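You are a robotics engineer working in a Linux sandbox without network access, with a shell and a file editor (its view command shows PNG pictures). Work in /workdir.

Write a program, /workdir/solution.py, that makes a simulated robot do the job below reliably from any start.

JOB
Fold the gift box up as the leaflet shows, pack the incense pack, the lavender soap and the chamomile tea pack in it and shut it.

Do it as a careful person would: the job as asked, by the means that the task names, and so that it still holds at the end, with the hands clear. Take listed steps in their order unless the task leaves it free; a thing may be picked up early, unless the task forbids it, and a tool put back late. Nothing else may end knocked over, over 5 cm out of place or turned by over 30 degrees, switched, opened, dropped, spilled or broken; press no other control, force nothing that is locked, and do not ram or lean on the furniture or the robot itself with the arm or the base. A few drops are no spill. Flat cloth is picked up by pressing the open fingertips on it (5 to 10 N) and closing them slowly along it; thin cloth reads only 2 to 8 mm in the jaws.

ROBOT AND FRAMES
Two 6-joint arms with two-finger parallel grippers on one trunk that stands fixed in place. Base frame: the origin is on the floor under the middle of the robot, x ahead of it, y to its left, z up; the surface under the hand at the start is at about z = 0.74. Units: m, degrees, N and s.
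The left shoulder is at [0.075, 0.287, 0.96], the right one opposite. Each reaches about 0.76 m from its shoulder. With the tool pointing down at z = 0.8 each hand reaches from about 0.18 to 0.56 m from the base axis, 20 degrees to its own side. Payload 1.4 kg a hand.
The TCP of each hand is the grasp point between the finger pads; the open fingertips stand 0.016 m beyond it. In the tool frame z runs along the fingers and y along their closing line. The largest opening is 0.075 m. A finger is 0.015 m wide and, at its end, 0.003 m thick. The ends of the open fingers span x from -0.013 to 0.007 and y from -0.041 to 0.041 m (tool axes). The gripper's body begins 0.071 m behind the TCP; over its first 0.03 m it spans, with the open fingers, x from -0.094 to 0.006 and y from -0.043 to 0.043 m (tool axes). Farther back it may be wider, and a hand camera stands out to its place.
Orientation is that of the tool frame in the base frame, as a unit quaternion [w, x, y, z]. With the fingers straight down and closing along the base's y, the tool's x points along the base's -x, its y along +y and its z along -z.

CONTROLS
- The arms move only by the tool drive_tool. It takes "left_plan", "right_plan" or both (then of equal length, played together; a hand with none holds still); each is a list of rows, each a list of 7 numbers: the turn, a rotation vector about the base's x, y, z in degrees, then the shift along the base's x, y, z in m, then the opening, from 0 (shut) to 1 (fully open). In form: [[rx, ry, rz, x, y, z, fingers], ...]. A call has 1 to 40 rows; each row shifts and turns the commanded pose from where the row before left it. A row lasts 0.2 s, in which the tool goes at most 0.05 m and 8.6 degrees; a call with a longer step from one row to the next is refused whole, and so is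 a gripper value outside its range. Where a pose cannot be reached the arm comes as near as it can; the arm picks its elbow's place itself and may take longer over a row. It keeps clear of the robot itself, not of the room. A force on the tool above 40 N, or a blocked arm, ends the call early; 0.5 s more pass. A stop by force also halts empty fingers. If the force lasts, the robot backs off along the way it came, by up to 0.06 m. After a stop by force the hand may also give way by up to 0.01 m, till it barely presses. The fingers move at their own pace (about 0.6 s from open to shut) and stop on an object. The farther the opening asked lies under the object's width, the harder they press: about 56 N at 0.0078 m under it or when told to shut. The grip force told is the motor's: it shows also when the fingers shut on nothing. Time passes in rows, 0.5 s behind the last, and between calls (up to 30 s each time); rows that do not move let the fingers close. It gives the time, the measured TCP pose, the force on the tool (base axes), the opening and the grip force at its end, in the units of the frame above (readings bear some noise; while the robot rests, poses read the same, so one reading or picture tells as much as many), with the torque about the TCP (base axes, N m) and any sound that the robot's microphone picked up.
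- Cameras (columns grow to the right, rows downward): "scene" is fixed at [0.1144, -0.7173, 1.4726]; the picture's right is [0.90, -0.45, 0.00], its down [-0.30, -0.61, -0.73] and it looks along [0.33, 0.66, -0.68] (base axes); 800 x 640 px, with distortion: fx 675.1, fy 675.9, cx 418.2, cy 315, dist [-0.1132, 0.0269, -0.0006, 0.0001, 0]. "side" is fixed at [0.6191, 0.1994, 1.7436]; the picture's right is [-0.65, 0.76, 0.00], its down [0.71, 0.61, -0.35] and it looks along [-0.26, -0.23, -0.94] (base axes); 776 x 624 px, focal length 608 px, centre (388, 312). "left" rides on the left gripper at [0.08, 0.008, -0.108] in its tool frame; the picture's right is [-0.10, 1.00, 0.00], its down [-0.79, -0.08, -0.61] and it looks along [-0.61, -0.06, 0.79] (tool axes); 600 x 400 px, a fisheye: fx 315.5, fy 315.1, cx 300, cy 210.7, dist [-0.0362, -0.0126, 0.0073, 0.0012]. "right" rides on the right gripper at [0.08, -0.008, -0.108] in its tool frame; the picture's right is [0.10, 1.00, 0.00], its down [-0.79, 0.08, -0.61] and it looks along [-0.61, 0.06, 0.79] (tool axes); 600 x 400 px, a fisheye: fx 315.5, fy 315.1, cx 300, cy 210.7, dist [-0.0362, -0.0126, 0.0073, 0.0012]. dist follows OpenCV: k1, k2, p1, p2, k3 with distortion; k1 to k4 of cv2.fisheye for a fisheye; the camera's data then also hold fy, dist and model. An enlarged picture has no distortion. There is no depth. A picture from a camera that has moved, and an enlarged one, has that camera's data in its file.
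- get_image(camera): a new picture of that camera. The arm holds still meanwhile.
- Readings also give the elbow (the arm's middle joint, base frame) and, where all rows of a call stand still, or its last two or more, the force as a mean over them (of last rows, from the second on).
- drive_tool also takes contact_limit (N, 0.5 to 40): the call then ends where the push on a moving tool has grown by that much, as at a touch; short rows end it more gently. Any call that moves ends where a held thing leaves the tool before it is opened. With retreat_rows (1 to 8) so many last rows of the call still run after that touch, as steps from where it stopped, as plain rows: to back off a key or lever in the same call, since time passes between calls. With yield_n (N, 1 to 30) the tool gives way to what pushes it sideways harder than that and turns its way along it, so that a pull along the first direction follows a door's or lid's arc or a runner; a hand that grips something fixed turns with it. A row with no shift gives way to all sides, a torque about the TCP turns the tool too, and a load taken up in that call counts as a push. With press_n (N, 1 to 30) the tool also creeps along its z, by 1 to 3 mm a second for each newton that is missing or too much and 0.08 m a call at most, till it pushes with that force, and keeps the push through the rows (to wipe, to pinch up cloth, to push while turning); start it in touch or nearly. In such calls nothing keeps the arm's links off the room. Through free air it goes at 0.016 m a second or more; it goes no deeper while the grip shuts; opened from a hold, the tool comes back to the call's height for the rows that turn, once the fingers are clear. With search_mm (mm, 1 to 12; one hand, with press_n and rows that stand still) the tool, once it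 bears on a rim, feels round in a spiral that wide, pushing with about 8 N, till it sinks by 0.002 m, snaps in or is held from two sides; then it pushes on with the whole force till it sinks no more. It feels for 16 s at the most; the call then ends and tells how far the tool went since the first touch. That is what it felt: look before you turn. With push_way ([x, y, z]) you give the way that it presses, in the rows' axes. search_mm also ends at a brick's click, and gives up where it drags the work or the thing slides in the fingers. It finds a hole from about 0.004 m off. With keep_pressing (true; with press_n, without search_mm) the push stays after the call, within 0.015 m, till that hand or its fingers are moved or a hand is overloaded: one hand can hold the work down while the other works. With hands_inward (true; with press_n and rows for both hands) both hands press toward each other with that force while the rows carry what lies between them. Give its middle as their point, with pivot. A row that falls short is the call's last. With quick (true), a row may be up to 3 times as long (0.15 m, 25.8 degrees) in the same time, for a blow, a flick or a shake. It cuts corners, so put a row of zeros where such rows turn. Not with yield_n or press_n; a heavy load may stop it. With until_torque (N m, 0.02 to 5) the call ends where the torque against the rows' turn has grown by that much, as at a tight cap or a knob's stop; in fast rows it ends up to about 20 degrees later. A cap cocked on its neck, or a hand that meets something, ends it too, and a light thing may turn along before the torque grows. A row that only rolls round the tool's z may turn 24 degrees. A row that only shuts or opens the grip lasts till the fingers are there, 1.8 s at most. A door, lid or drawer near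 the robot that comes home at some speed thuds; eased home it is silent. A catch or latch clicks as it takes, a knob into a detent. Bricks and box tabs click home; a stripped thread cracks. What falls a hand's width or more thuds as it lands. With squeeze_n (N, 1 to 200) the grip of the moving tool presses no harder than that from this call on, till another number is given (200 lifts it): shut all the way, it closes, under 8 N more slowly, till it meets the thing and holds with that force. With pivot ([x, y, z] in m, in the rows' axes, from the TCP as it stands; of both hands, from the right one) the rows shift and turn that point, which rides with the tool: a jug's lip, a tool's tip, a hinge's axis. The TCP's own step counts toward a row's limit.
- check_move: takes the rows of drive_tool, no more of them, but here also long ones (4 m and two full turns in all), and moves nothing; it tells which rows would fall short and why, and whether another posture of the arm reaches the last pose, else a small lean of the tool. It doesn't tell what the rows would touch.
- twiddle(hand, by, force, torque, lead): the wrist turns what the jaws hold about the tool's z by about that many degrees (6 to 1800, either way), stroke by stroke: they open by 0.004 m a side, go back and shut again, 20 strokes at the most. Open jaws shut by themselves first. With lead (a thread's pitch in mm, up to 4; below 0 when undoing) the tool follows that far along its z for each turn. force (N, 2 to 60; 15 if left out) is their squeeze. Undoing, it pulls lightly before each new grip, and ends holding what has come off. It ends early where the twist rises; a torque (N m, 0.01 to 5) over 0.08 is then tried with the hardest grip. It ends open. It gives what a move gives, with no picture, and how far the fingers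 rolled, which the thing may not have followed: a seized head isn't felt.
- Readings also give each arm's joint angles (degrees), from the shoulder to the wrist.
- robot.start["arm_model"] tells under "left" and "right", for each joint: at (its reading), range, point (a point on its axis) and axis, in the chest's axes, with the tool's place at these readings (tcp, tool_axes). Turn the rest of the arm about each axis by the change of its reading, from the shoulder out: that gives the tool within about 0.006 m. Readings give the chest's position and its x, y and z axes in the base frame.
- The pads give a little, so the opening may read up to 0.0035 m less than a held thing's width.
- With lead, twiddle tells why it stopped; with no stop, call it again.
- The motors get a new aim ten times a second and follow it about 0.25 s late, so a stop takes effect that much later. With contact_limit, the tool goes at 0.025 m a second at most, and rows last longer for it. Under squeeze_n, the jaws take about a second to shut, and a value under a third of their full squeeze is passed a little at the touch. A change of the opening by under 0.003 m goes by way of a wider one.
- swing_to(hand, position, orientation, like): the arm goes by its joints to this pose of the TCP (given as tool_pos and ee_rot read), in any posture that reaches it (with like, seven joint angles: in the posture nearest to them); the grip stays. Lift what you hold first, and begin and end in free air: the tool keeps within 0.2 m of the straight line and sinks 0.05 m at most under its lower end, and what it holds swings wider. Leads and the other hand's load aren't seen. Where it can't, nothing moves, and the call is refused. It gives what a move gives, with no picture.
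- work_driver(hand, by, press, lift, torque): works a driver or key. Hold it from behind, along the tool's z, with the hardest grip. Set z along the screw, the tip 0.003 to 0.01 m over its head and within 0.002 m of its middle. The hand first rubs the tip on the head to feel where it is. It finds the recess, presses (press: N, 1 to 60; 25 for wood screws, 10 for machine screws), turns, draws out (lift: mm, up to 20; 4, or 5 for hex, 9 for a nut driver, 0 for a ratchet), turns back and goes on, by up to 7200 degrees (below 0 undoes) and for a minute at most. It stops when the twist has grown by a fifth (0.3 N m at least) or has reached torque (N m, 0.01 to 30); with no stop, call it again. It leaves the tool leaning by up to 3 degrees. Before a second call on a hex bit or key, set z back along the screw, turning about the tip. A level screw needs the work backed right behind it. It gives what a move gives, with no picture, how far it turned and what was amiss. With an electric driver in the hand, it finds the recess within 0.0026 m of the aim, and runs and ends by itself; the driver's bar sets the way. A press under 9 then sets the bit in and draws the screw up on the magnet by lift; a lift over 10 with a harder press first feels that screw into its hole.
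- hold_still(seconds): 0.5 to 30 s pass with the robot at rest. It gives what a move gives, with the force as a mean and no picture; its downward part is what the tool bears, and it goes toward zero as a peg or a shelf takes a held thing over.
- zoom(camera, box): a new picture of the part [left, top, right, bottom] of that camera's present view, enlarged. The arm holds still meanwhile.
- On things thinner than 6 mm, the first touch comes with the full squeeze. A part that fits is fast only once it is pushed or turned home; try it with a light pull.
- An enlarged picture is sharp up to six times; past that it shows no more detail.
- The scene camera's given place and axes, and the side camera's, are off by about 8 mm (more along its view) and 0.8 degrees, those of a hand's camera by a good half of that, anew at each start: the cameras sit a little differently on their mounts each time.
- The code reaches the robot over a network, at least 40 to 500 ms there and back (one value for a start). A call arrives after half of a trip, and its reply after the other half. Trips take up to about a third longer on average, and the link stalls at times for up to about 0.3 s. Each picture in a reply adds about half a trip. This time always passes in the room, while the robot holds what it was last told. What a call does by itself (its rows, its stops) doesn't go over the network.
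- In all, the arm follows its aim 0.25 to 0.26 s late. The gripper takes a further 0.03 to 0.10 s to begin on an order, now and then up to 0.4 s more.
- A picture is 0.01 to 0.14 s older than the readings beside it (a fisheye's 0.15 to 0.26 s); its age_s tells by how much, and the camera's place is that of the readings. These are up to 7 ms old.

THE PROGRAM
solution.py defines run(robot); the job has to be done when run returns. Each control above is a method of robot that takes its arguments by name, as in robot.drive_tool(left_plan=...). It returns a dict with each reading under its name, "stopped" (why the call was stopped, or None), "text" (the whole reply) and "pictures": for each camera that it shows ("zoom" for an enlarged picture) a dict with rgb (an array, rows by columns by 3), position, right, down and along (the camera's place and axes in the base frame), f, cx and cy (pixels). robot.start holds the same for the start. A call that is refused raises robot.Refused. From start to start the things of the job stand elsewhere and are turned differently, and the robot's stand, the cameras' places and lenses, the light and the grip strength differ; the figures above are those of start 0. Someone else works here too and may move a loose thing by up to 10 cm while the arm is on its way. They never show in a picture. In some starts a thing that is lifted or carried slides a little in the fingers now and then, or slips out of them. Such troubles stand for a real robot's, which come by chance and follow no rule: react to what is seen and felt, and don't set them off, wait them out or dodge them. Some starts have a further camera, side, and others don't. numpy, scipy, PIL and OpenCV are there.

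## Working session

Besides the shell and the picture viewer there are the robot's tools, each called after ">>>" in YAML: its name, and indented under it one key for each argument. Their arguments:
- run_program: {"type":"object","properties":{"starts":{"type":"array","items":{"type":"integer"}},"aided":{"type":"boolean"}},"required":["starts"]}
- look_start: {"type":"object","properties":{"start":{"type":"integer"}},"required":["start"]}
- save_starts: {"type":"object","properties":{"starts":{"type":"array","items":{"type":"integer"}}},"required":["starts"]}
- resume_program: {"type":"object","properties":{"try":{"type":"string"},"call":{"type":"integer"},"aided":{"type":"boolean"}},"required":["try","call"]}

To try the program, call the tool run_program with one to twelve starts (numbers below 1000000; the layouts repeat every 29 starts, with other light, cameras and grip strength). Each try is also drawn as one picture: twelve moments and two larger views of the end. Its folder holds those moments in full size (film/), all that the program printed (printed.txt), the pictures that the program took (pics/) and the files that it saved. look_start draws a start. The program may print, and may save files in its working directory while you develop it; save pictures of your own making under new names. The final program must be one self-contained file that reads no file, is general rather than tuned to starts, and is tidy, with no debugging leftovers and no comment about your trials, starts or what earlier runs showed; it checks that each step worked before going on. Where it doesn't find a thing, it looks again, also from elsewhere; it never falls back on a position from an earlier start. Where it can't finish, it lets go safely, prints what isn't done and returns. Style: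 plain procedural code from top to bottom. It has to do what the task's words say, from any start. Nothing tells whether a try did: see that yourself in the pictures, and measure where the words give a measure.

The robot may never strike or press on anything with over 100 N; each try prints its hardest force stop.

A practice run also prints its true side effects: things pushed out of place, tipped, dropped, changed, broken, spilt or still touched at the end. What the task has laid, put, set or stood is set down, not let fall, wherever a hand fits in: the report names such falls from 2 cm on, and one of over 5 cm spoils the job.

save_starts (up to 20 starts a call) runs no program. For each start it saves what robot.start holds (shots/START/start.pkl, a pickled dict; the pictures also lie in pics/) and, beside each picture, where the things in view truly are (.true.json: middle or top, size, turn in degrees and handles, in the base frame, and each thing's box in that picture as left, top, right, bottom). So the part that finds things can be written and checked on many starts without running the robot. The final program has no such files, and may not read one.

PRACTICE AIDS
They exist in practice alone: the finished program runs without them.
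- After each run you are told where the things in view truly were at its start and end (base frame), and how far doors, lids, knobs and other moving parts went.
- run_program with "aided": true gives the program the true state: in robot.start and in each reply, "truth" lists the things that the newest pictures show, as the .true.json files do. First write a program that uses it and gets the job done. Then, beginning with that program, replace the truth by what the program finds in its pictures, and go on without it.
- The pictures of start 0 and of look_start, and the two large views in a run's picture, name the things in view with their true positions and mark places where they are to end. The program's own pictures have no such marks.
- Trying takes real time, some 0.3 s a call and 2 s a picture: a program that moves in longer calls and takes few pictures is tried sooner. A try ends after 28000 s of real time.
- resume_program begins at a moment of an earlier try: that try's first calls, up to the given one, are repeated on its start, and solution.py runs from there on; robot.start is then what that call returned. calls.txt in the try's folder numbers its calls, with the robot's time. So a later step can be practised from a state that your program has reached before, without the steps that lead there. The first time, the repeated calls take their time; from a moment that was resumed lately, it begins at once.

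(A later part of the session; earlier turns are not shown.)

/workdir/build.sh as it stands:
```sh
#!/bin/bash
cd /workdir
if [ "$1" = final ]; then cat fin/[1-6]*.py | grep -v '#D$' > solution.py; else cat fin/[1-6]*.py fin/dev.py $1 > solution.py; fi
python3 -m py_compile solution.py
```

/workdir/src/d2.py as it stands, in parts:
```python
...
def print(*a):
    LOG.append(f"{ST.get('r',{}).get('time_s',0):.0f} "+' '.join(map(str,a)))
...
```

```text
truly, at the end (base frame, m): gift box middle [0.38, -0.039, 0.741], turned 11.0 degrees; incense pack middle [0.371, 0.015, 0.753], turned -169.0 degrees; gift box inside top [0.38, -0.037, 0.743], turned 11.0 degrees; lavender soap middle [0.421, -0.047, 0.753], turned -80.0 degrees; chamomile tea pack middle [0.345, -0.056, 0.753], turned -80.0 degrees; gift box left front ear middle [0.334, -0.127, 0.766], turned to 89.6 degrees (shut 90.0, open 0.0); gift box wall top middle [0.395, -0.116, 0.79], turned to 79.7 degrees (shut 90.0, open 0.0); gift box front wall middle [0.395, -0.119, 0.766], turned to 89.5 degrees (shut 90.0, open 0.0); gift box inner wall middle [0.394, -0.112, 0.767], turned to 99.3 degrees (shut 90.0, open 0.0); gift box lid flap middle [0.393, -0.108, 0.765], turned to 85.3 degrees (shut 90.0, open 0.0); gift box left side middle [0.29, -0.056, 0.766], turned to 89.6 degrees (shut 90.0, open 0.0); gift box left lid wing middle [0.293, -0.051, 0.768], turned to 87.8 degrees (shut 90.0, open 0.0); gift box right front ear middle [0.456, -0.104, 0.766], turned to 89.6 degrees (shut 90.0, open 0.0); gift box lid middle [0.379, -0.032, 0.787], turned to 94.4 degrees (shut 90.0, open 0.0); gift box back wall middle [0.365, 0.042, 0.766], turned to 87.5 degrees (shut 90.0, open 0.0); gift box left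 back ear middle [0.302, 0.026, 0.766], turned to 89.4 degrees (shut 90.0, open 0.0)
truly, parts that move: gift box left front ear turns from 90 (shut) to 0 (open) degrees: -0 at the start, -27.8 to 147.8 on the way, 89.6 at the end; gift box inner wall turns from 90 (shut) to 0 (open) degrees: 0 at the start, 0 to 109.9 on the way, 99.3 at the end; gift box lid flap turns from 90 (shut) to 0 (open) degrees: 0 at the start, -19.8 to 123.1 on the way, 85.3 at the end; gift box wall top turns from 90 (shut) to 0 (open) degrees: -0 at the start, -0.2 to 98.2 on the way, 79.7 at the end; gift box front wall turns from 90 (shut) to 0 (open) degrees: -0 at the start, -3.9 to 90.6 on the way, 89.5 at the end; gift box left lid wing turns from 90 (shut) to 0 (open) degrees: 0 at the start, -1.2 to 150.6 on the way, 87.8 at the end; gift box lid turns from 90 (shut) to 0 (open) degrees: 0 at the start, -0.8 to 94.4 on the way, 94.4 at the end; gift box left side turns from 90 (shut) to 0 (open) degrees: 0 at the start, 0 to 147.9 on the way, 89.6 at the end
clear the lavender soap out of the way: it slipped out of the fingers
The gift box is folded, packed and shut.

start 415: the program ran to its end; ended at 1308 s after 611 calls; force stops 0; side effects: none; picture: runs/085_start415/film.png
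truly, at the start (base frame, m): gift box middle [0.417, -0.185, 0.741], turned 21.0 degrees; incense pack middle [0.468, -0.439, 0.75], turned 4.0 degrees; gift box inside top [0.417, -0.183, 0.743], turned 21.0 degrees; lavender soap middle [0.438, 0.322, 0.75], turned -64.0 degrees; chamomile tea pack middle [0.597, 0.279, 0.75], turned -81.0 degrees; gift box lid flap middle [0.309, 0.097, 0.741], turned to 0.0 degrees (shut 90.0, open 0.0); gift box left side middle [0.309, -0.227, 0.741], turned to 0.0 degrees (shut 90.0, open 0.0); gift box lid middle [0.343, 0.007, 0.741], turned to 0.0 degrees (shut 90.0, open 0.0); gift box left back ear middle [0.272, -0.128, 0.741], turned to 0.0 degrees (shut 90.0, open 0.0); gift box back wall middle [0.379, -0.086, 0.741], turned to -0.0 degrees (shut 90.0, open 0.0); gift box right lid wing middle [0.44, 0.048, 0.741], turned to 0.0 degrees (shut 90.0, open 0.0); gift box left front ear middle [0.348, -0.327, 0.741], turned to -0.0 degrees (shut 90.0, open 0.0); gift box left lid wing middle [0.244, -0.028, 0.741], turned to 0.0 degrees (shut 90.0, open 0.0); gift box front wall middle [0.455, -0.284, 0.741], turned to -0.0 degrees (shut 90.0, open 0.0); gift box wall top middle [0.465, -0.309, 0.741], turned to -0.0 degrees (shut 90.0, open 0.0); gift box right side middle [0.525, -0.143, 0.741], turned to 0.0 degrees (shut 90.0, open 0.0)
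truly, at the end (base frame, m): gift box middle [0.379, -0.042, 0.741], turned 9.0 degrees; incense pack middle [0.367, 0.012, 0.753], turned 9.0 degrees; gift box inside top [0.379, -0.04, 0.743], turned 9.0 degrees; lavender soap middle [0.419, -0.048, 0.753], turned -80.0 degrees; chamomile tea pack middle [0.343, -0.059, 0.753], turned -81.0 degrees; gift box left front ear middle [0.33, -0.129, 0.766], turned to 89.6 degrees (shut 90.0, open 0.0); gift box wall top middle [0.392, -0.119, 0.79], turned to 84.1 degrees (shut 90.0, open 0.0); gift box front wall middle [0.393, -0.122, 0.766], turned to 89.4 degrees (shut 90.0, open 0.0); gift box inner wall middle [0.391, -0.115, 0.767], turned to 95.0 degrees (shut 90.0, open 0.0); gift box lid flap middle [0.391, -0.111, 0.765], turned to 85.3 degrees (shut 90.0, open 0.0); gift box left side middle [0.289, -0.056, 0.766], turned to 89.6 degrees (shut 90.0, open 0.0); gift box left lid wing middle [0.292, -0.051, 0.768], turned to 88.3 degrees (shut 90.0, open 0.0); gift box right front ear middle [0.454, -0.109, 0.766], turned to 89.6 degrees (shut 90.0, open 0.0); gift box lid middle [0.378, -0.035, 0.787], turned to 94.4 degrees (shut 90.0, open 0.0); gift box back wall middle [0.366, 0.04, 0.766], turned to 87.5 degrees (shut 90.0, open 0.0); gift box left back ear middle [0.303, 0.025, 0.766], turned to 89.4 degrees (shut 90.0, open 0.0)
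truly, parts that move: gift box lid flap turns from 90 (shut) to 0 (open) degrees: 0 at the start, -20.6 to 123.3 on the way, 85.3 at the end; gift box left side turns from 90 (shut) to 0 (open) degrees: 0 at the start, 0 to 147 on the way, 89.6 at the end; gift box lid turns from 90 (shut) to 0 (open) degrees: 0 at the start, -1.5 to 94.4 on the way, 94.4 at the end; gift box left back ear turns from 90 (shut) to 0 (open) degrees: 0 at the start, -26.4 to 148.7 on the way, 89.4 at the end; gift box back wall turns from 90 (shut) to 0 (open) degrees: -0 at the start, -1.6 to 90.5 on the way, 87.5 at the end; gift box right lid wing turns from 90 (shut) to 0 (open) degrees: 0 at the start, -0.6 to 152.4 on the way, 87.8 at the end; gift box left front ear turns from 90 (shut) to 0 (open) degrees: -0 at the start, -25.9 to 148.1 on the way, 89.6 at the end; gift box left lid wing turns from 90 (shut) to 0 (open) degrees: 0 at the start, 0 to 149.7 on the way, 88.3 at the end
The gift box is folded, packed and shut.

start 416: the program ran to its end; ended at 1215 s after 677 calls; force stops 0; side effects: none; picture: runs/085_start416/film.png
truly, at the start (base frame, m): gift box middle [0.324, -0.172, 0.741], turned -29.0 degrees; incense pack middle [0.411, -0.492, 0.75], turned -139.0 degrees; gift box inside top [0.325, -0.171, 0.743], turned -29.0 degrees; lavender soap middle [0.524, 0.14, 0.75], turned -47.0 degrees; chamomile tea pack middle [0.401, 0.219, 0.75], turned 104.0 degrees; gift box left lid wing middle [0.335, 0.062, 0.741], turned to 0.0 degrees (shut 90.0, open 0.0); gift box left back ear middle [0.275, -0.024, 0.741], turned to 0.0 degrees (shut 90.0, open 0.0); gift box lid middle [0.425, 0.008, 0.741], turned to 0.0 degrees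 (shut 90.0, open 0.0); gift box back wall middle [0.376, -0.08, 0.741], turned to -0.0 degrees (shut 90.0, open 0.0); gift box left side middle [0.223, -0.115, 0.741], turned to 0.0 degrees (shut 90.0, open 0.0); gift box right front ear middle [0.372, -0.322, 0.741], turned to -0.0 degrees (shut 90.0, open 0.0); gift box front wall middle [0.272, -0.264, 0.741], turned to -0.0 degrees (shut 90.0, open 0.0); gift box wall top middle [0.259, -0.288, 0.741], turned to -0.0 degrees (shut 90.0, open 0.0); gift box inner wall middle [0.246, -0.312, 0.741], turned to 0.0 degrees (shut 90.0, open 0.0); gift box lid flap middle [0.472, 0.092, 0.741], turned to 0.0 degrees (shut 90.0, open 0.0); gift box right side middle [0.425, -0.229, 0.741], turned to 0.0 degrees (shut 90.0, open 0.0)
truly, at the end (base frame, m): gift box middle [0.384, -0.04, 0.741], turned 10.0 degrees; incense pack middle [0.376, 0.012, 0.753], turned -170.0 degrees; gift box inside top [0.384, -0.039, 0.743], turned 10.0 degrees; lavender soap middle [0.422, -0.048, 0.753], turned -80.0 degrees; chamomile tea pack middle [0.349, -0.057, 0.753], turned 100.0 degrees; gift box left front ear middle [0.336, -0.129, 0.766], turned to 89.6 degrees (shut 90.0, open 0.0); gift box wall top middle [0.398, -0.118, 0.79], turned to 77.8 degrees (shut 90.0, open 0.0); gift box front wall middle [0.398, -0.121, 0.766], turned to 89.5 degrees (shut 90.0, open 0.0); gift box inner wall middle [0.397, -0.114, 0.767], turned to 101.1 degrees (shut 90.0, open 0.0); gift box lid flap middle [0.396, -0.11, 0.764], turned to 85.2 degrees (shut 90.0, open 0.0); gift box left side middle [0.294, -0.056, 0.766], turned to 89.6 degrees (shut 90.0, open 0.0); gift box left lid wing middle [0.297, -0.051, 0.768], turned to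 87.8 degrees (shut 90.0, open 0.0); gift box right front ear middle [0.459, -0.107, 0.766], turned to 89.6 degrees (shut 90.0, open 0.0); gift box lid middle [0.383, -0.034, 0.787], turned to 94.6 degrees (shut 90.0, open 0.0); gift box back wall middle [0.37, 0.041, 0.766], turned to 87.5 degrees (shut 90.0, open 0.0); gift box left back ear middle [0.307, 0.026, 0.766], turned to 89.4 degrees (shut 90.0, open 0.0)
truly, parts that move: gift box left lid wing turns from 90 (shut) to 0 (open) degrees: 0 at the start, -0.1 to 150.2 on the way, 87.8 at the end; gift box left back ear turns from 90 (shut) to 0 (open) degrees: 0 at the start, -27.8 to 148.3 on the way, 89.4 at the end; gift box lid turns from 90 (shut) to 0 (open) degrees: 0 at the start, -0.9 to 94.6 on the way, 94.6 at the end; gift box back wall turns from 90 (shut) to 0 (open) degrees: -0 at the start, -1.6 to 90.4 on the way, 87.5 at the end; gift box left side turns from 90 (shut) to 0 (open) degrees: 0 at the start, 0 to 148.1 on the way, 89.6 at the end; gift box right front ear turns from 90 (shut) to 0 (open) degrees: -0 at the start, -39.6 to 149.5 on the way, 89.6 at the end; gift box front wall turns from 90 (shut) to 0 (open) degrees: -0 at the start, -3.4 to 90.6 on the way, 89.5 at the end; gift box wall top turns from 90 (shut) to 0 (open) degrees: -0 at the start, -0.2 to 97.5 on the way, 77.8 at the end
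fold and lock the front wall: the tabs did not click home
The gift box is folded, packed and shut.

start 417: the program ran to its end; ended at 978 s after 543 calls; force stops 0; side effects: none; picture: runs/085_start417/film.png
truly, at the start (base frame, m): gift box middle [0.332, -0.084, 0.741], turned 17.0 degrees; incense pack middle [0.399, -0.343, 0.75], turned 145.0 degrees; gift box inside top [0.332, -0.083, 0.743], turned 17.0 degrees; lavender soap middle [0.586, 0.015, 0.75], turned 48.0 degrees; chamomile tea pack middle [0.542, 0.39, 0.75], turned 51.0 degrees; gift box wall top middle [0.371, -0.212, 0.741], turned to -0.0 degrees (shut 90.0, open 0.0); gift box front wall middle [0.363, -0.186, 0.741], turned to -0.0 degrees (shut 90.0, open 0.0); gift box inner wall middle [0.378, -0.238, 0.741], turned to 0.0 degrees (shut 90.0, open 0.0); gift box right front ear middle [0.474, -0.154, 0.741], turned to -0.0 degrees (shut 90.0, open 0.0); gift box left front ear middle [0.253, -0.22, 0.741], turned to -0.0 degrees (shut 90.0, open 0.0); gift box right side middle [0.443, -0.051, 0.741], turned to 0.0 degrees (shut 90.0, open 0.0); gift box left side middle [0.222, -0.118, 0.741], turned to 0.0 degrees (shut 90.0, open 0.0); gift box lid middle [0.273, 0.113, 0.741], turned to 0.0 degrees (shut 90.0, open 0.0); gift box right lid wing middle [0.373, 0.146, 0.741], turned to 0.0 degrees (shut 90.0, open 0.0); gift box lid flap middle [0.246, 0.205, 0.741], turned to 0.0 degrees (shut 90.0, open 0.0); gift box back wall middle [0.302, 0.017, 0.741], turned to -0.0 degrees (shut 90.0, open 0.0)
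truly, at the end (base frame, m): gift box middle [0.384, -0.042, 0.741], turned 11.0 degrees; incense pack middle [0.374, 0.011, 0.753], turned -171.0 degrees; gift box inside top [0.384, -0.041, 0.743], turned 11.0 degrees; lavender soap middle [0.427, -0.049, 0.753], turned 100.0 degrees; chamomile tea pack middle [0.35, -0.066, 0.753], turned -80.0 degrees; gift box left front ear middle [0.337, -0.131, 0.766], turned to 89.6 degrees (shut 90.0, open 0.0); gift box wall top middle [0.399, -0.119, 0.79], turned to 80.8 degrees (shut 90.0, open 0.0); gift box front wall middle [0.399, -0.123, 0.766], turned to 89.5 degrees (shut 90.0, open 0.0); gift box inner wall middle [0.398, -0.116, 0.767], turned to 98.3 degrees (shut 90.0, open 0.0); gift box lid flap middle [0.397, -0.111, 0.764], turned to 85.2 degrees (shut 90.0, open 0.0); gift box left side middle [0.294, -0.059, 0.766], turned to 89.6 degrees (shut 90.0, open 0.0); gift box left lid wing middle [0.297, -0.054, 0.768], turned to 87.8 degrees (shut 90.0, open 0.0); gift box right front ear middle [0.46, -0.108, 0.766], turned to 89.6 degrees (shut 90.0, open 0.0); gift box lid middle [0.383, -0.035, 0.787], turned to 94.5 degrees (shut 90.0, open 0.0); gift box back wall middle [0.369, 0.039, 0.766], turned to 87.5 degrees (shut 90.0, open 0.0); gift box left back ear middle [0.306, 0.023, 0.766], turned to 89.4 degrees (shut 90.0, open 0.0)
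truly, parts that move: gift box wall top turns from 90 (shut) to 0 (open) degrees: -0 at the start, -0.1 to 97.5 on the way, 80.8 at the end; gift box front wall turns from 90 (shut) to 0 (open) degrees: -0 at the start, -3.1 to 90.6 on the way, 89.5 at the end; gift box inner wall turns from 90 (shut) to 0 (open) degrees: 0 at the start, 0 to 109.1 on the way, 98.3 at the end; gift box right front ear turns from 90 (shut) to 0 (open) degrees: -0 at the start, -40.3 to 149.8 on the way, 89.6 at the end; gift box left front ear turns from 90 (shut) to 0 (open) degrees: -0 at the start, -27.6 to 148.7 on the way, 89.6 at the end; gift box right side turns from 90 (shut) to 0 (open) degrees: 0 at the start, 0 to 151.1 on the way, 89.8 at the end; gift box left side turns from 90 (shut) to 0 (open) degrees: 0 at the start, 0 to 147.6 on the way, 89.6 at the end; gift box lid turns from 90 (shut) to 0 (open) degrees: 0 at the start, -0.9 to 94.5 on the way, 94.5 at the end
The gift box is folded, packed and shut.
```

```bash
cd /workdir; grep -A34 "fold and lock the front wall 0" runs/085_start416/log.txt | cut -c1-140; grep -B8 "!! the panel side" runs/085_start412/log.txt | cut -c1-140; grep -h ">>" runs/085_*/log.txt | grep -v heard | cut -c1-120
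```

```text
582 == fold and lock the front wall 0
587 look#55 r n199 b0.01 d 0,-2,1 t 1,0,0 lag 0,1,-2 front-1(-1) top0(1) est 378,-111,12 true 384,-112,11
593 wider 61 60
593 look#56 r n61 b0.02 d 1,0,1 t -1,-1,0 lag 0,0,1 side+85(90) side-86(88) est 383,-115,11 true 384,-112,11
598 jaws r w1.9 tip 92,-42,25 e -1,0,1 F -2,0,1 | 
613 jaws r w40.1 tip 93,-42,25 e 0,-1,1 F -1,-1,0 | front26
620 look#57 r n192 b0.01 d -1,1,1 t 0,1,0 lag -1,-1,-1 front26(26) top0(1) est 382,-115,11 true 384,-114,11
627 bear 1 l w0.1 tip 5,14,4 e 4,-10,21 F -2,3,7 | 
627 bear 1 l w0.1 tip 5,14,4 e 4,-10,21 F -2,3,7 | 
628 look#58 r n147 b0.01 d -5,12,1 t 0,0,0 lag 0,0,-1 est 383,-116,11 true 391,-124,11
643 low r w30.9 tip 6,-69,5 e 6,7,11 F -1,0,8 | side-90 ear+90 front90 top97 inner56 ear-90
648 STOP stopped in row 3 (right hand): the held thing left the tool; the commanded 
650 STOP stopped in row 1 (right hand): the held thing left the tool; the commanded 
654 jaws r w8.4 tip 6,-76,7 e 6,2,4 F 1,0,1 | top70 inner110
656 jaws r w12.6 tip 5,-77,6 e 4,1,3 F 1,0,2 | inner106
663 jaws r w8.6 tip -2,-78,12 e -2,0,-3 F 1,1,1 | inner110
665 jaws r w8.6 tip -2,-78,12 e -2,0,-3 F 1,-1,0 | 
667 stroke r w8.6 tip 0,-78,6 e 0,0,19 F -5,-1,14 | 
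669 jaws r w8.6 tip 0,-78,6 e 0,0,19 F -4,0,13 | 
670 jaws r w12.9 tip 1,-78,5 e 1,0,19 F -3,-1,11 | inner108
677 wider 61 75
677 look#59 r n61 b0.02 d 5,22,-5 t -1,-1,0 lag -1,0,-3 est 383,-116,11 true 387,-126,10
682 seat r w0.3 tip -1,-76,46 e 1,0,8 F -2,2,4 | front51 top55 inner65 ear-88
685 wider 65 60
685 look#60 r n65 b0.03 d -1,2,0 t 0,-1,0 lag -2,1,-2 est 390,-149,11 true 387,-126,10
690 seat r w0.0 tip 0,-77,45 e 2,0,18 F -2,-1,9 | front49
692 !! the tabs did not click home
692 == fold and lock the front wall 1
716 find_box [793, 780] est 388,-132,11 true 387,-126,10
721 look#65 r n153 b0.01 d 3,-4,1 t 0,0,0 lag 0,-1,3 est 388,-132,11 true 387,-126,10
729 look#66 r n201 b0.01 d 0,1,1 t 0,0,0 lag 1,0,1 est 384,-128,11 true 387,-126,10
736 look#67 r n209 b0.00 d 0,2,0 t 0,1,0 lag 0,-1,1 est 384,-129,11 true 387,-126,10
742 look#68 l n149 b0.00 d -1,-1,-1 t 0,0,0 lag 0,-1,1 est 385,-131,11 true 387,-126,10
742 drag [ 1.3 25.7] 0 [('l', '15,300,0', 139, '1,-1,-10'), ('r', '-15,-45,0', -161, '1,0,-10')]
746   s0 l w0.1 tip 15,301,3 e 0,0,8 F 0,-1,7 | side-88
217 down r w43.3 tip 115,-141,0 e 3,0,8 F -1,0,4 | 
217 height -0.32
218 jaws r w31.8 tip 115,-141,0 e 3,0,8 F -2,0,2 | 
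226 look#32 l n109 b0.02 d -4,0,0 t 0,0,-1 lag -1,0,1 side-0(0) side+51(53) est 346,-89,16 true 353,-88,17
229 STOP stopped in row 2 (right hand): the held thing left the tool; the commanded 
232 jaws l w2.1 tip 104,42,26 e -5,0,7 F -2,2,3 | side+65
234 jaws r w41.3 tip 117,-145,24 e 4,-2,6 F -1,0,0 | 
238 look#33 l n77 b0.00 d 9,1,0 t 0,0,0 lag -5,0,7 side+68(65) est 357,-86,16 true 357,-88,17
249 !! the panel side+ slid out of the fingers
255 >> left (row 3: the arm would meet the robot's body; short by 0.013 m and 1.0 degrees)
257 >> left (row 1: the arm would meet the robot's body; short by 0.017 m and 0.0 degrees)
258 >> left (row 1: the arm would meet the robot's body; short by 0.017 m and 0.0 degrees)
259 >> left (row 1: the arm would meet the robot's body; short by 0.018 m and 0.0 degrees)
```

```bash
cd /workdir && ./build.sh final && grep -n "dev_\|#D\|link.note\|open(" solution.py; wc -l solution.py; python3 -c "import ast;ast.parse(open('solution.py').read());print('ok')"; cp solution.py w/solution_086.py
```

```text
1856 solution.py
ok
```

>>> run_program:
  starts: [418,420,421,422,424,425,427,428,429,431,433,434]

```text
start 418: the program ran to its end; ended at 1304 s after 594 calls; force stops 0; side effects: none; picture: runs/086_start418/film.png
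truly, at the start (base frame, m): gift box middle [0.454, -0.124, 0.741], turned 23.0 degrees; incense pack middle [0.463, -0.372, 0.75], turned -160.0 degrees; gift box inside top [0.453, -0.122, 0.743], turned 23.0 degrees; lavender soap middle [0.352, 0.222, 0.75], turned -178.0 degrees; chamomile tea pack middle [0.461, 0.258, 0.75], turned -82.0 degrees; gift box left side middle [0.347, -0.169, 0.741], turned to 0.0 degrees (shut 90.0, open 0.0); gift box left front ear middle [0.389, -0.268, 0.741], turned to -0.0 degrees (shut 90.0, open 0.0); gift box left back ear middle [0.306, -0.072, 0.741], turned to 0.0 degrees (shut 90.0, open 0.0); gift box left lid wing middle [0.275, 0.028, 0.741], turned to 0.0 degrees (shut 90.0, open 0.0); gift box front wall middle [0.495, -0.221, 0.741], turned to -0.0 degrees (shut 90.0, open 0.0); gift box back wall middle [0.412, -0.026, 0.741], turned to -0.0 degrees (shut 90.0, open 0.0); gift box wall top middle [0.505, -0.246, 0.741], turned to -0.0 degrees (shut 90.0, open 0.0); gift box lid middle [0.373, 0.066, 0.741], turned to 0.0 degrees (shut 90.0, open 0.0); gift box lid flap middle [0.336, 0.155, 0.741], turned to 0.0 degrees (shut 90.0, open 0.0); gift box inner wall middle [0.516, -0.271, 0.741], turned to 0.0 degrees (shut 90.0, open 0.0); gift box right side middle [0.56, -0.079, 0.741], turned to 0.0 degrees (shut 90.0, open 0.0)
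truly, at the end (base frame, m): gift box middle [0.385, -0.043, 0.741], turned 10.0 degrees; incense pack middle [0.378, 0.012, 0.753], turned -170.0 degrees; gift box inside top [0.385, -0.042, 0.743], turned 10.0 degrees; lavender soap middle [0.427, -0.054, 0.753], turned 101.0 degrees; chamomile tea pack middle [0.35, -0.064, 0.753], turned -79.0 degrees; gift box left front ear middle [0.338, -0.132, 0.766], turned to 89.6 degrees (shut 90.0, open 0.0); gift box wall top middle [0.399, -0.12, 0.79], turned to 80.5 degrees (shut 90.0, open 0.0); gift box front wall middle [0.4, -0.124, 0.766], turned to 89.5 degrees (shut 90.0, open 0.0); gift box inner wall middle [0.399, -0.117, 0.767], turned to 98.6 degrees (shut 90.0, open 0.0); gift box lid flap middle [0.398, -0.112, 0.763], turned to 84.8 degrees (shut 90.0, open 0.0); gift box left side middle [0.295, -0.06, 0.766], turned to 89.7 degrees (shut 90.0, open 0.0); gift box left lid wing middle [0.298, -0.054, 0.768], turned to 88.4 degrees (shut 90.0, open 0.0); gift box right front ear middle [0.461, -0.109, 0.766], turned to 89.6 degrees (shut 90.0, open 0.0); gift box lid middle [0.384, -0.036, 0.786], turned to 94.9 degrees (shut 90.0, open 0.0); gift box back wall middle [0.37, 0.038, 0.766], turned to 87.5 degrees (shut 90.0, open 0.0); gift box left back ear middle [0.307, 0.022, 0.766], turned to 89.4 degrees (shut 90.0, open 0.0)
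truly, parts that move: gift box left side turns from 90 (shut) to 0 (open) degrees: 0 at the start, 0 to 148.1 on the way, 89.7 at the end; gift box left front ear turns from 90 (shut) to 0 (open) degrees: -0 at the start, -27.8 to 147.8 on the way, 89.6 at the end; gift box left back ear turns from 90 (shut) to 0 (open) degrees: 0 at the start, -27.9 to 149.4 on the way, 89.4 at the end; gift box left lid wing turns from 90 (shut) to 0 (open) degrees: 0 at the start, -0.1 to 149.9 on the way, 88.4 at the end; gift box front wall turns from 90 (shut) to 0 (open) degrees: -0 at the start, -4.2 to 90.6 on the way, 89.5 at the end; gift box back wall turns from 90 (shut) to 0 (open) degrees: -0 at the start, -3.5 to 90.4 on the way, 87.5 at the end; gift box wall top turns from 90 (shut) to 0 (open) degrees: -0 at the start, -0.1 to 97.5 on the way, 80.5 at the end; gift box lid turns from 90 (shut) to 0 (open) degrees: 0 at the start, -1 to 94.9 on the way, 94.9 at the end
The gift box is folded, packed and shut.

start 420: the program ran to its end; ended at 1006 s after 575 calls; force stops 0; side effects: none; picture: runs/086_start420/film.png
truly, at the start (base frame, m): gift box middle [0.376, -0.025, 0.741], turned 38.0 degrees; incense pack middle [0.407, -0.29, 0.75], turned -155.0 degrees; gift box inside top [0.375, -0.023, 0.743], turned 38.0 degrees; lavender soap middle [0.623, 0.206, 0.75], turned -23.0 degrees; chamomile tea pack middle [0.477, 0.365, 0.75], turned -57.0 degrees; gift box left side middle [0.285, -0.096, 0.741], turned to 0.0 degrees (shut 90.0, open 0.0); gift box lid middle [0.248, 0.137, 0.741], turned to -0.0 degrees (shut 90.0, open 0.0); gift box left front ear middle [0.352, -0.18, 0.741], turned to -0.0 degrees (shut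 90.0, open 0.0); gift box back wall middle [0.31, 0.058, 0.741], turned to -0.0 degrees (shut 90.0, open 0.0); gift box right lid wing middle [0.329, 0.205, 0.741], turned to 0.0 degrees (shut 90.0, open 0.0); gift box right back ear middle [0.401, 0.13, 0.741], turned to 0.0 degrees (shut 90.0, open 0.0); gift box front wall middle [0.441, -0.108, 0.741], turned to -0.0 degrees (shut 90.0, open 0.0); gift box left back ear middle [0.22, -0.014, 0.741], turned to 0.0 degrees (shut 90.0, open 0.0); gift box wall top middle [0.458, -0.129, 0.741], turned to -0.0 degrees (shut 90.0, open 0.0); gift box lid flap middle [0.188, 0.213, 0.741], turned to 0.0 degrees (shut 90.0, open 0.0); gift box left lid wing middle [0.163, 0.074, 0.741], turned to 0.0 degrees (shut 90.0, open 0.0)
truly, at the end (base frame, m): gift box middle [0.384, -0.045, 0.741], turned 11.0 degrees; incense pack middle [0.378, 0.009, 0.753], turned -169.0 degrees; gift box inside top [0.383, -0.043, 0.743], turned 11.0 degrees; lavender soap middle [0.424, -0.051, 0.753], turned -80.0 degrees; chamomile tea pack middle [0.35, -0.063, 0.753], turned -79.0 degrees; gift box left front ear middle [0.337, -0.133, 0.766], turned to 89.6 degrees (shut 90.0, open 0.0); gift box wall top middle [0.399, -0.122, 0.79], turned to 80.1 degrees (shut 90.0, open 0.0); gift box front wall middle [0.399, -0.125, 0.766], turned to 89.5 degrees (shut 90.0, open 0.0); gift box inner wall middle [0.398, -0.118, 0.767], turned to 98.9 degrees (shut 90.0, open 0.0); gift box lid flap middle [0.397, -0.113, 0.763], turned to 84.9 degrees (shut 90.0, open 0.0); gift box left side middle [0.294, -0.062, 0.766], turned to 89.8 degrees (shut 90.0, open 0.0); gift box left lid wing middle [0.297, -0.057, 0.768], turned to 88.1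 degrees (shut 90.0, open 0.0); gift box right front ear middle [0.46, -0.11, 0.766], turned to 89.6 degrees (shut 90.0, open 0.0); gift box lid middle [0.382, -0.038, 0.786], turned to 94.9 degrees (shut 90.0, open 0.0); gift box back wall middle [0.368, 0.037, 0.766], turned to 87.5 degrees (shut 90.0, open 0.0); gift box left back ear middle [0.305, 0.02, 0.766], turned to 89.4 degrees (shut 90.0, open 0.0)
truly, parts that move: gift box left side turns from 90 (shut) to 0 (open) degrees: 0 at the start, 0 to 147.7 on the way, 89.8 at the end; gift box lid turns from 90 (shut) to 0 (open) degrees: -0 at the start, -0.8 to 94.9 on the way, 94.9 at the end; gift box left front ear turns from 90 (shut) to 0 (open) degrees: -0 at the start, -27.8 to 147.8 on the way, 89.6 at the end; gift box back wall turns from 90 (shut) to 0 (open) degrees: -0 at the start, -1.6 to 90.5 on the way, 87.5 at the end; gift box right lid wing turns from 90 (shut) to 0 (open) degrees: 0 at the start, -0.3 to 152.9 on the way, 87.8 at the end; gift box right back ear turns from 90 (shut) to 0 (open) degrees: 0 at the start, -38.4 to 149.7 on the way, 89.4 at the end; gift box front wall turns from 90 (shut) to 0 (open) degrees: -0 at the start, -3.1 to 90.6 on the way, 89.5 at the end; gift box left back ear turns from 90 (shut) to 0 (open) degrees: 0 at the start, -27.8 to 148.3 on the way, 89.4 at the end
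The gift box is folded, packed and shut.

start 421: the program ran to its end; ended at 1055 s after 581 calls; force stops 0; side effects: none; picture: runs/086_start421/film.png
truly, at the start (base frame, m): gift box middle [0.399, -0.129, 0.741], turned 33.0 degrees; incense pack middle [0.585, -0.463, 0.75], turned 164.0 degrees; gift box inside top [0.399, -0.128, 0.743], turned 33.0 degrees; lavender soap middle [0.626, 0.024, 0.75], turned 8.0 degrees; chamomile tea pack middle [0.473, 0.271, 0.75], turned -13.0 degrees; gift box left side middle [0.303, -0.193, 0.741], turned to 0.0 degrees (shut 90.0, open 0.0); gift box lid middle [0.287, 0.043, 0.741], turned to -0.0 degrees (shut 90.0, open 0.0); gift box left front ear middle [0.361, -0.282, 0.741], turned to -0.0 degrees (shut 90.0, open 0.0); gift box lid flap middle [0.234, 0.124, 0.741], turned to 0.0 degrees (shut 90.0, open 0.0); gift box left lid wing middle [0.197, -0.012, 0.741], turned to 0.0 degrees (shut 90.0, open 0.0); gift box right lid wing middle [0.374, 0.104, 0.741], turned to 0.0 degrees (shut 90.0, open 0.0); gift box front wall middle [0.457, -0.218, 0.741], turned to -0.0 degrees (shut 90.0, open 0.0); gift box back wall middle [0.342, -0.041, 0.741], turned to -0.0 degrees (shut 90.0, open 0.0); gift box left back ear middle [0.245, -0.104, 0.741], turned to 0.0 degrees (shut 90.0, open 0.0); gift box wall top middle [0.472, -0.241, 0.741], turned to -0.0 degrees (shut 90.0, open 0.0); gift box inner wall middle [0.487, -0.264, 0.741], turned to -0.0 degrees (shut 90.0, open 0.0)
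truly, at the end (base frame, m): gift box middle [0.383, -0.045, 0.741], turned 10.0 degrees; incense pack middle [0.372, 0.008, 0.753], turned -170.0 degrees; gift box inside top [0.383, -0.043, 0.743], turned 10.0 degrees; lavender soap middle [0.427, -0.056, 0.753], turned -79.0 degrees; chamomile tea pack middle [0.35, -0.065, 0.753], turned -79.0 degrees; gift box left front ear middle [0.335, -0.133, 0.766], turned to 89.6 degrees (shut 90.0, open 0.0); gift box wall top middle [0.397, -0.122, 0.79], turned to 81.5 degrees (shut 90.0, open 0.0); gift box front wall middle [0.397, -0.125, 0.766], turned to 89.5 degrees (shut 90.0, open 0.0); gift box inner wall middle [0.396, -0.118, 0.767], turned to 97.5 degrees (shut 90.0, open 0.0); gift box lid flap middle [0.395, -0.114, 0.765], turned to 85.3 degrees (shut 90.0, open 0.0); gift box left side middle [0.293, -0.06, 0.766], turned to 89.6 degrees (shut 90.0, open 0.0); gift box left lid wing middle [0.296, -0.055, 0.768], turned to 88.3 degrees (shut 90.0, open 0.0); gift box right front ear middle [0.458, -0.111, 0.766], turned to 89.6 degrees (shut 90.0, open 0.0); gift box lid middle [0.382, -0.038, 0.787], turned to 94.4 degrees (shut 90.0, open 0.0); gift box back wall middle [0.369, 0.037, 0.766], turned to 87.5 degrees (shut 90.0, open 0.0); gift box left back ear middle [0.306, 0.022, 0.766], turned to 89.4 degrees (shut 90.0, open 0.0)
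truly, parts that move: gift box left side turns from 90 (shut) to 0 (open) degrees: 0 at the start, 0 to 146.9 on the way, 89.6 at the end; gift box lid turns from 90 (shut) to 0 (open) degrees: -0 at the start, -0.8 to 94.4 on the way, 94.4 at the end; gift box left front ear turns from 90 (shut) to 0 (open) degrees: -0 at the start, -25.4 to 147.6 on the way, 89.6 at the end; gift box lid flap turns from 90 (shut) to 0 (open) degrees: 0 at the start, -18 to 124.9 on the way, 85.3 at the end; gift box left lid wing turns from 90 (shut) to 0 (open) degrees: 0 at the start, 0 to 152.7 on the way, 88.3 at the end; gift box right lid wing turns from 90 (shut) to 0 (open) degrees: 0 at the start, -0.4 to 154.3 on the way, 87.8 at the end; gift box front wall turns from 90 (shut) to 0 (open) degrees: -0 at the start, -3.1 to 90.6 on the way, 89.5 at the end; gift box back wall turns from 90 (shut) to 0 (open) degrees: -0 at the start, -1.6 to 90.4 on the way, 87.5 at the end
The gift box is folded, packed and shut.

start 422: the program ran to its end; ended at 1324 s after 624 calls; force stops 0; side effects: none; picture: runs/086_start422/film.png
truly, at the start (base frame, m): gift box middle [0.312, -0.115, 0.741], turned 15.0 degrees; incense pack middle [0.343, -0.404, 0.75], turned 60.0 degrees; gift box inside top [0.311, -0.114, 0.743], turned 15.0 degrees; lavender soap middle [0.504, 0.176, 0.75], turned 2.0 degrees; chamomile tea pack middle [0.381, 0.228, 0.75], turned 117.0 degrees; gift box front wall middle [0.339, -0.217, 0.741], turned to -0.0 degrees (shut 90.0, open 0.0); gift box wall top middle [0.347, -0.244, 0.741], turned to -0.0 degrees (shut 90.0, open 0.0); gift box right lid wing middle [0.358, 0.114, 0.741], turned to 0.0 degrees (shut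 90.0, open 0.0); gift box inner wall middle [0.354, -0.27, 0.741], turned to 0.0 degrees (shut 90.0, open 0.0); gift box lid middle [0.258, 0.084, 0.741], turned to 0.0 degrees (shut 90.0, open 0.0); gift box right back ear middle [0.395, 0.016, 0.741], turned to 0.0 degrees (shut 90.0, open 0.0); gift box left front ear middle [0.228, -0.249, 0.741], turned to -0.0 degrees (shut 90.0, open 0.0); gift box back wall middle [0.284, -0.013, 0.741], turned to -0.0 degrees (shut 90.0, open 0.0); gift box lid flap middle [0.232, 0.176, 0.741], turned to 0.0 degrees (shut 90.0, open 0.0); gift box right front ear middle [0.451, -0.189, 0.741], turned to -0.0 degrees (shut 90.0, open 0.0); gift box left side middle [0.2, -0.146, 0.741], turned to 0.0 degrees (shut 90.0, open 0.0)
truly, at the end (base frame, m): gift box middle [0.377, -0.044, 0.741], turned 12.0 degrees; incense pack middle [0.367, 0.008, 0.753], turned 11.0 degrees; gift box inside top [0.377, -0.042, 0.743], turned 12.0 degrees; chamomile tea pack middle [0.344, -0.064, 0.753], turned 101.0 degrees; gift box left front ear middle [0.331, -0.133, 0.766], turned to 89.6 degrees (shut 90.0, open 0.0); gift box wall top middle [0.393, -0.121, 0.79], turned to 80.3 degrees (shut 90.0, open 0.0); gift box front wall middle [0.393, -0.124, 0.766], turned to 89.5 degrees (shut 90.0, open 0.0); gift box inner wall middle [0.392, -0.117, 0.767], turned to 98.7 degrees (shut 90.0, open 0.0); gift box lid flap middle [0.391, -0.112, 0.765], turned to 85.3 degrees (shut 90.0, open 0.0); gift box left side middle [0.287, -0.062, 0.766], turned to 89.6 degrees (shut 90.0, open 0.0); gift box left lid wing middle [0.29, -0.057, 0.768], turned to 88.6 degrees (shut 90.0, open 0.0); gift box right front ear middle [0.454, -0.108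, 0.766], turned to 89.6 degrees (shut 90.0, open 0.0); gift box lid middle [0.376, -0.037, 0.787], turned to 94.5 degrees (shut 90.0, open 0.0); gift box back wall middle [0.36, 0.037, 0.766], turned to 87.5 degrees (shut 90.0, open 0.0); gift box left back ear middle [0.298, 0.02, 0.766], turned to 89.4 degrees (shut 90.0, open 0.0); gift box right back ear middle [0.425, 0.046, 0.766], turned to 89.4 degrees (shut 90.0, open 0.0)
truly, parts that move: gift box front wall turns from 90 (shut) to 0 (open) degrees: -0 at the start, -0.8 to 90.6 on the way, 89.5 at the end; gift box wall top turns from 90 (shut) to 0 (open) degrees: -0 at the start, -0.3 to 98.1 on the way, 80.3 at the end; gift box right lid wing turns from 90 (shut) to 0 (open) degrees: 0 at the start, 0 to 155.1 on the way, 89.2 at the end; gift box inner wall turns from 90 (shut) to 0 (open) degrees: 0 at the start, 0 to 108 on the way, 98.7 at the end; gift box lid turns from 90 (shut) to 0 (open) degrees: 0 at the start, -0.9 to 94.5 on the way, 94.5 at the end; gift box right back ear turns from 90 (shut) to 0 (open) degrees: 0 at the start, -42 to 150.2 on the way, 89.4 at the end; gift box left front ear turns from 90 (shut) to 0 (open) degrees: -0 at the start, -27.4 to 147.4 on the way, 89.6 at the end; gift box back wall turns from 90 (shut) to 0 (open) degrees: -0 at the start, -1.8 to 87.5 on the way, 87.5 at the end
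fold and lock the front wall: the front wall did not rise
The gift box is folded, packed and shut.

start 424: the program ran to its end; ended at 1041 s after 572 calls; force stops 0; side effects: none; picture: runs/086_start424/film.png
truly, at the start (base frame, m): gift box middle [0.306, -0.067, 0.741], turned -17.0 degrees; incense pack middle [0.473, -0.315, 0.75], turned 50.0 degrees; gift box inside top [0.307, -0.065, 0.743], turned -17.0 degrees; lavender soap middle [0.669, 0.239, 0.75], turned -59.0 degrees; chamomile tea pack middle [0.517, 0.336, 0.75], turned 136.0 degrees; gift box front wall middle [0.275, -0.168, 0.741], turned to -0.0 degrees (shut 90.0, open 0.0); gift box wall top middle [0.267, -0.194, 0.741], turned to -0.0 degrees (shut 90.0, open 0.0); gift box inner wall middle [0.259, -0.22, 0.741], turned to 0.0 degrees (shut 90.0, open 0.0); gift box right front ear middle [0.385, -0.203, 0.741], turned to -0.0 degrees (shut 90.0, open 0.0); gift box right side middle [0.417, -0.101, 0.741], turned to 0.0 degrees (shut 90.0, open 0.0); gift box left front ear middle [0.164, -0.136, 0.741], turned to -0.0 degrees (shut 90.0, open 0.0); gift box left side middle [0.195, -0.033, 0.741], turned to 0.0 degrees (shut 90.0, open 0.0); gift box left lid wing middle [0.267, 0.164, 0.741], turned to 0.0 degrees (shut 90.0, open 0.0); gift box back wall middle [0.337, 0.034, 0.741], turned to -0.0 degrees (shut 90.0, open 0.0); gift box lid middle [0.367, 0.131, 0.741], turned to 0.0 degrees (shut 90.0, open 0.0); gift box left back ear middle [0.227, 0.068, 0.741], turned to 0.0 degrees (shut 90.0, open 0.0)
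truly, at the end (base frame, m): gift box middle [0.379, -0.042, 0.741], turned 12.0 degrees; incense pack middle [0.368, 0.011, 0.753], turned 13.0 degrees; gift box inside top [0.379, -0.041, 0.743], turned 12.0 degrees; lavender soap middle [0.42, -0.046, 0.753], turned -78.0 degrees; chamomile tea pack middle [0.346, -0.064, 0.753], turned 103.0 degrees; gift box left front ear middle [0.335, -0.132, 0.766], turned to 89.6 degrees (shut 90.0, open 0.0); gift box wall top middle [0.396, -0.119, 0.79], turned to 79.5 degrees (shut 90.0, open 0.0); gift box front wall middle [0.397, -0.122, 0.766], turned to 89.5 degrees (shut 90.0, open 0.0); gift box inner wall middle [0.395, -0.116, 0.767], turned to 99.5 degrees (shut 90.0, open 0.0); gift box left side middle [0.29, -0.062, 0.766], turned to 89.6 degrees (shut 90.0, open 0.0); gift box left lid wing middle [0.293, -0.057, 0.768], turned to 87.8 degrees (shut 90.0, open 0.0); gift box lid middle [0.378, -0.036, 0.786], turned to 94.5 degrees (shut 90.0, open 0.0); gift box back wall middle [0.362, 0.038, 0.766], turned to 88.0 degrees (shut 90.0, open 0.0); gift box left back ear middle [0.3, 0.021, 0.766], turned to 89.4 degrees (shut 90.0, open 0.0); gift box right back ear middle [0.426, 0.048, 0.766], turned to 89.4 degrees (shut 90.0, open 0.0); gift box right lid wing middle [0.464, -0.02, 0.768], turned to 88.1 degrees (shut 90.0, open 0.0)
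truly, parts that move: gift box front wall turns from 90 (shut) to 0 (open) degrees: -0 at the start, -1.9 to 90.6 on the way, 89.5 at the end; gift box wall top turns from 90 (shut) to 0 (open) degrees: -0 at the start, -0.2 to 98 on the way, 79.5 at the end; gift box inner wall turns from 90 (shut) to 0 (open) degrees: 0 at the start, 0 to 108.2 on the way, 99.5 at the end; gift box right front ear turns from 90 (shut) to 0 (open) degrees: -0 at the start, -40.5 to 148.1 on the way, 89.6 at the end; gift box right side turns from 90 (shut) to 0 (open) degrees: 0 at the start, 0 to 151.2 on the way, 89.6 at the end; gift box left front ear turns from 90 (shut) to 0 (open) degrees: -0 at the start, -28.8 to 149.1 on the way, 89.6 at the end; gift box left side turns from 90 (shut) to 0 (open) degrees: 0 at the start, 0 to 148.4 on the way, 89.6 at the end; gift box left lid wing turns from 90 (shut) to 0 (open) degrees: 0 at the start, -0.3 to 149.7 on the way, 87.8 at the end
The gift box is folded, packed and shut.

start 425: the program ran to its end; ended at 1172 s after 580 calls; force stops 0; side effects: none; picture: runs/086_start425/film.png
truly, at the start (base frame, m): gift box middle [0.299, -0.202, 0.741], turned -7.0 degrees; incense pack middle [0.407, -0.483, 0.75], turned -87.0 degrees; gift box inside top [0.299, -0.2, 0.743], turned -7.0 degrees; lavender soap middle [0.55, -0.018, 0.75], turned -85.0 degrees; chamomile tea pack middle [0.399, 0.216, 0.75], turned 176.0 degrees; gift box front wall middle [0.286, -0.307, 0.741], turned to -0.0 degrees (shut 90.0, open 0.0); gift box wall top middle [0.283, -0.334, 0.741], turned to -0.0 degrees (shut 90.0, open 0.0); gift box inner wall middle [0.279, -0.361, 0.741], turned to 0.0 degrees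 (shut 90.0, open 0.0); gift box right front ear middle [0.4, -0.323, 0.741], turned to -0.0 degrees (shut 90.0, open 0.0); gift box right side middle [0.414, -0.216, 0.741], turned to 0.0 degrees (shut 90.0, open 0.0); gift box left front ear middle [0.171, -0.294, 0.741], turned to -0.0 degrees (shut 90.0, open 0.0); gift box left side middle [0.184, -0.188, 0.741], turned to 0.0 degrees (shut 90.0, open 0.0); gift box back wall middle [0.312, -0.097, 0.741], turned to -0.0 degrees (shut 90.0, open 0.0); gift box right back ear middle [0.426, -0.111, 0.741], turned to 0.0 degrees (shut 90.0, open 0.0); gift box left back ear middle [0.197, -0.083, 0.741], turned to 0.0 degrees (shut 90.0, open 0.0); gift box lid flap middle [0.335, 0.098, 0.741], turned to 0.0 degrees (shut 90.0, open 0.0)
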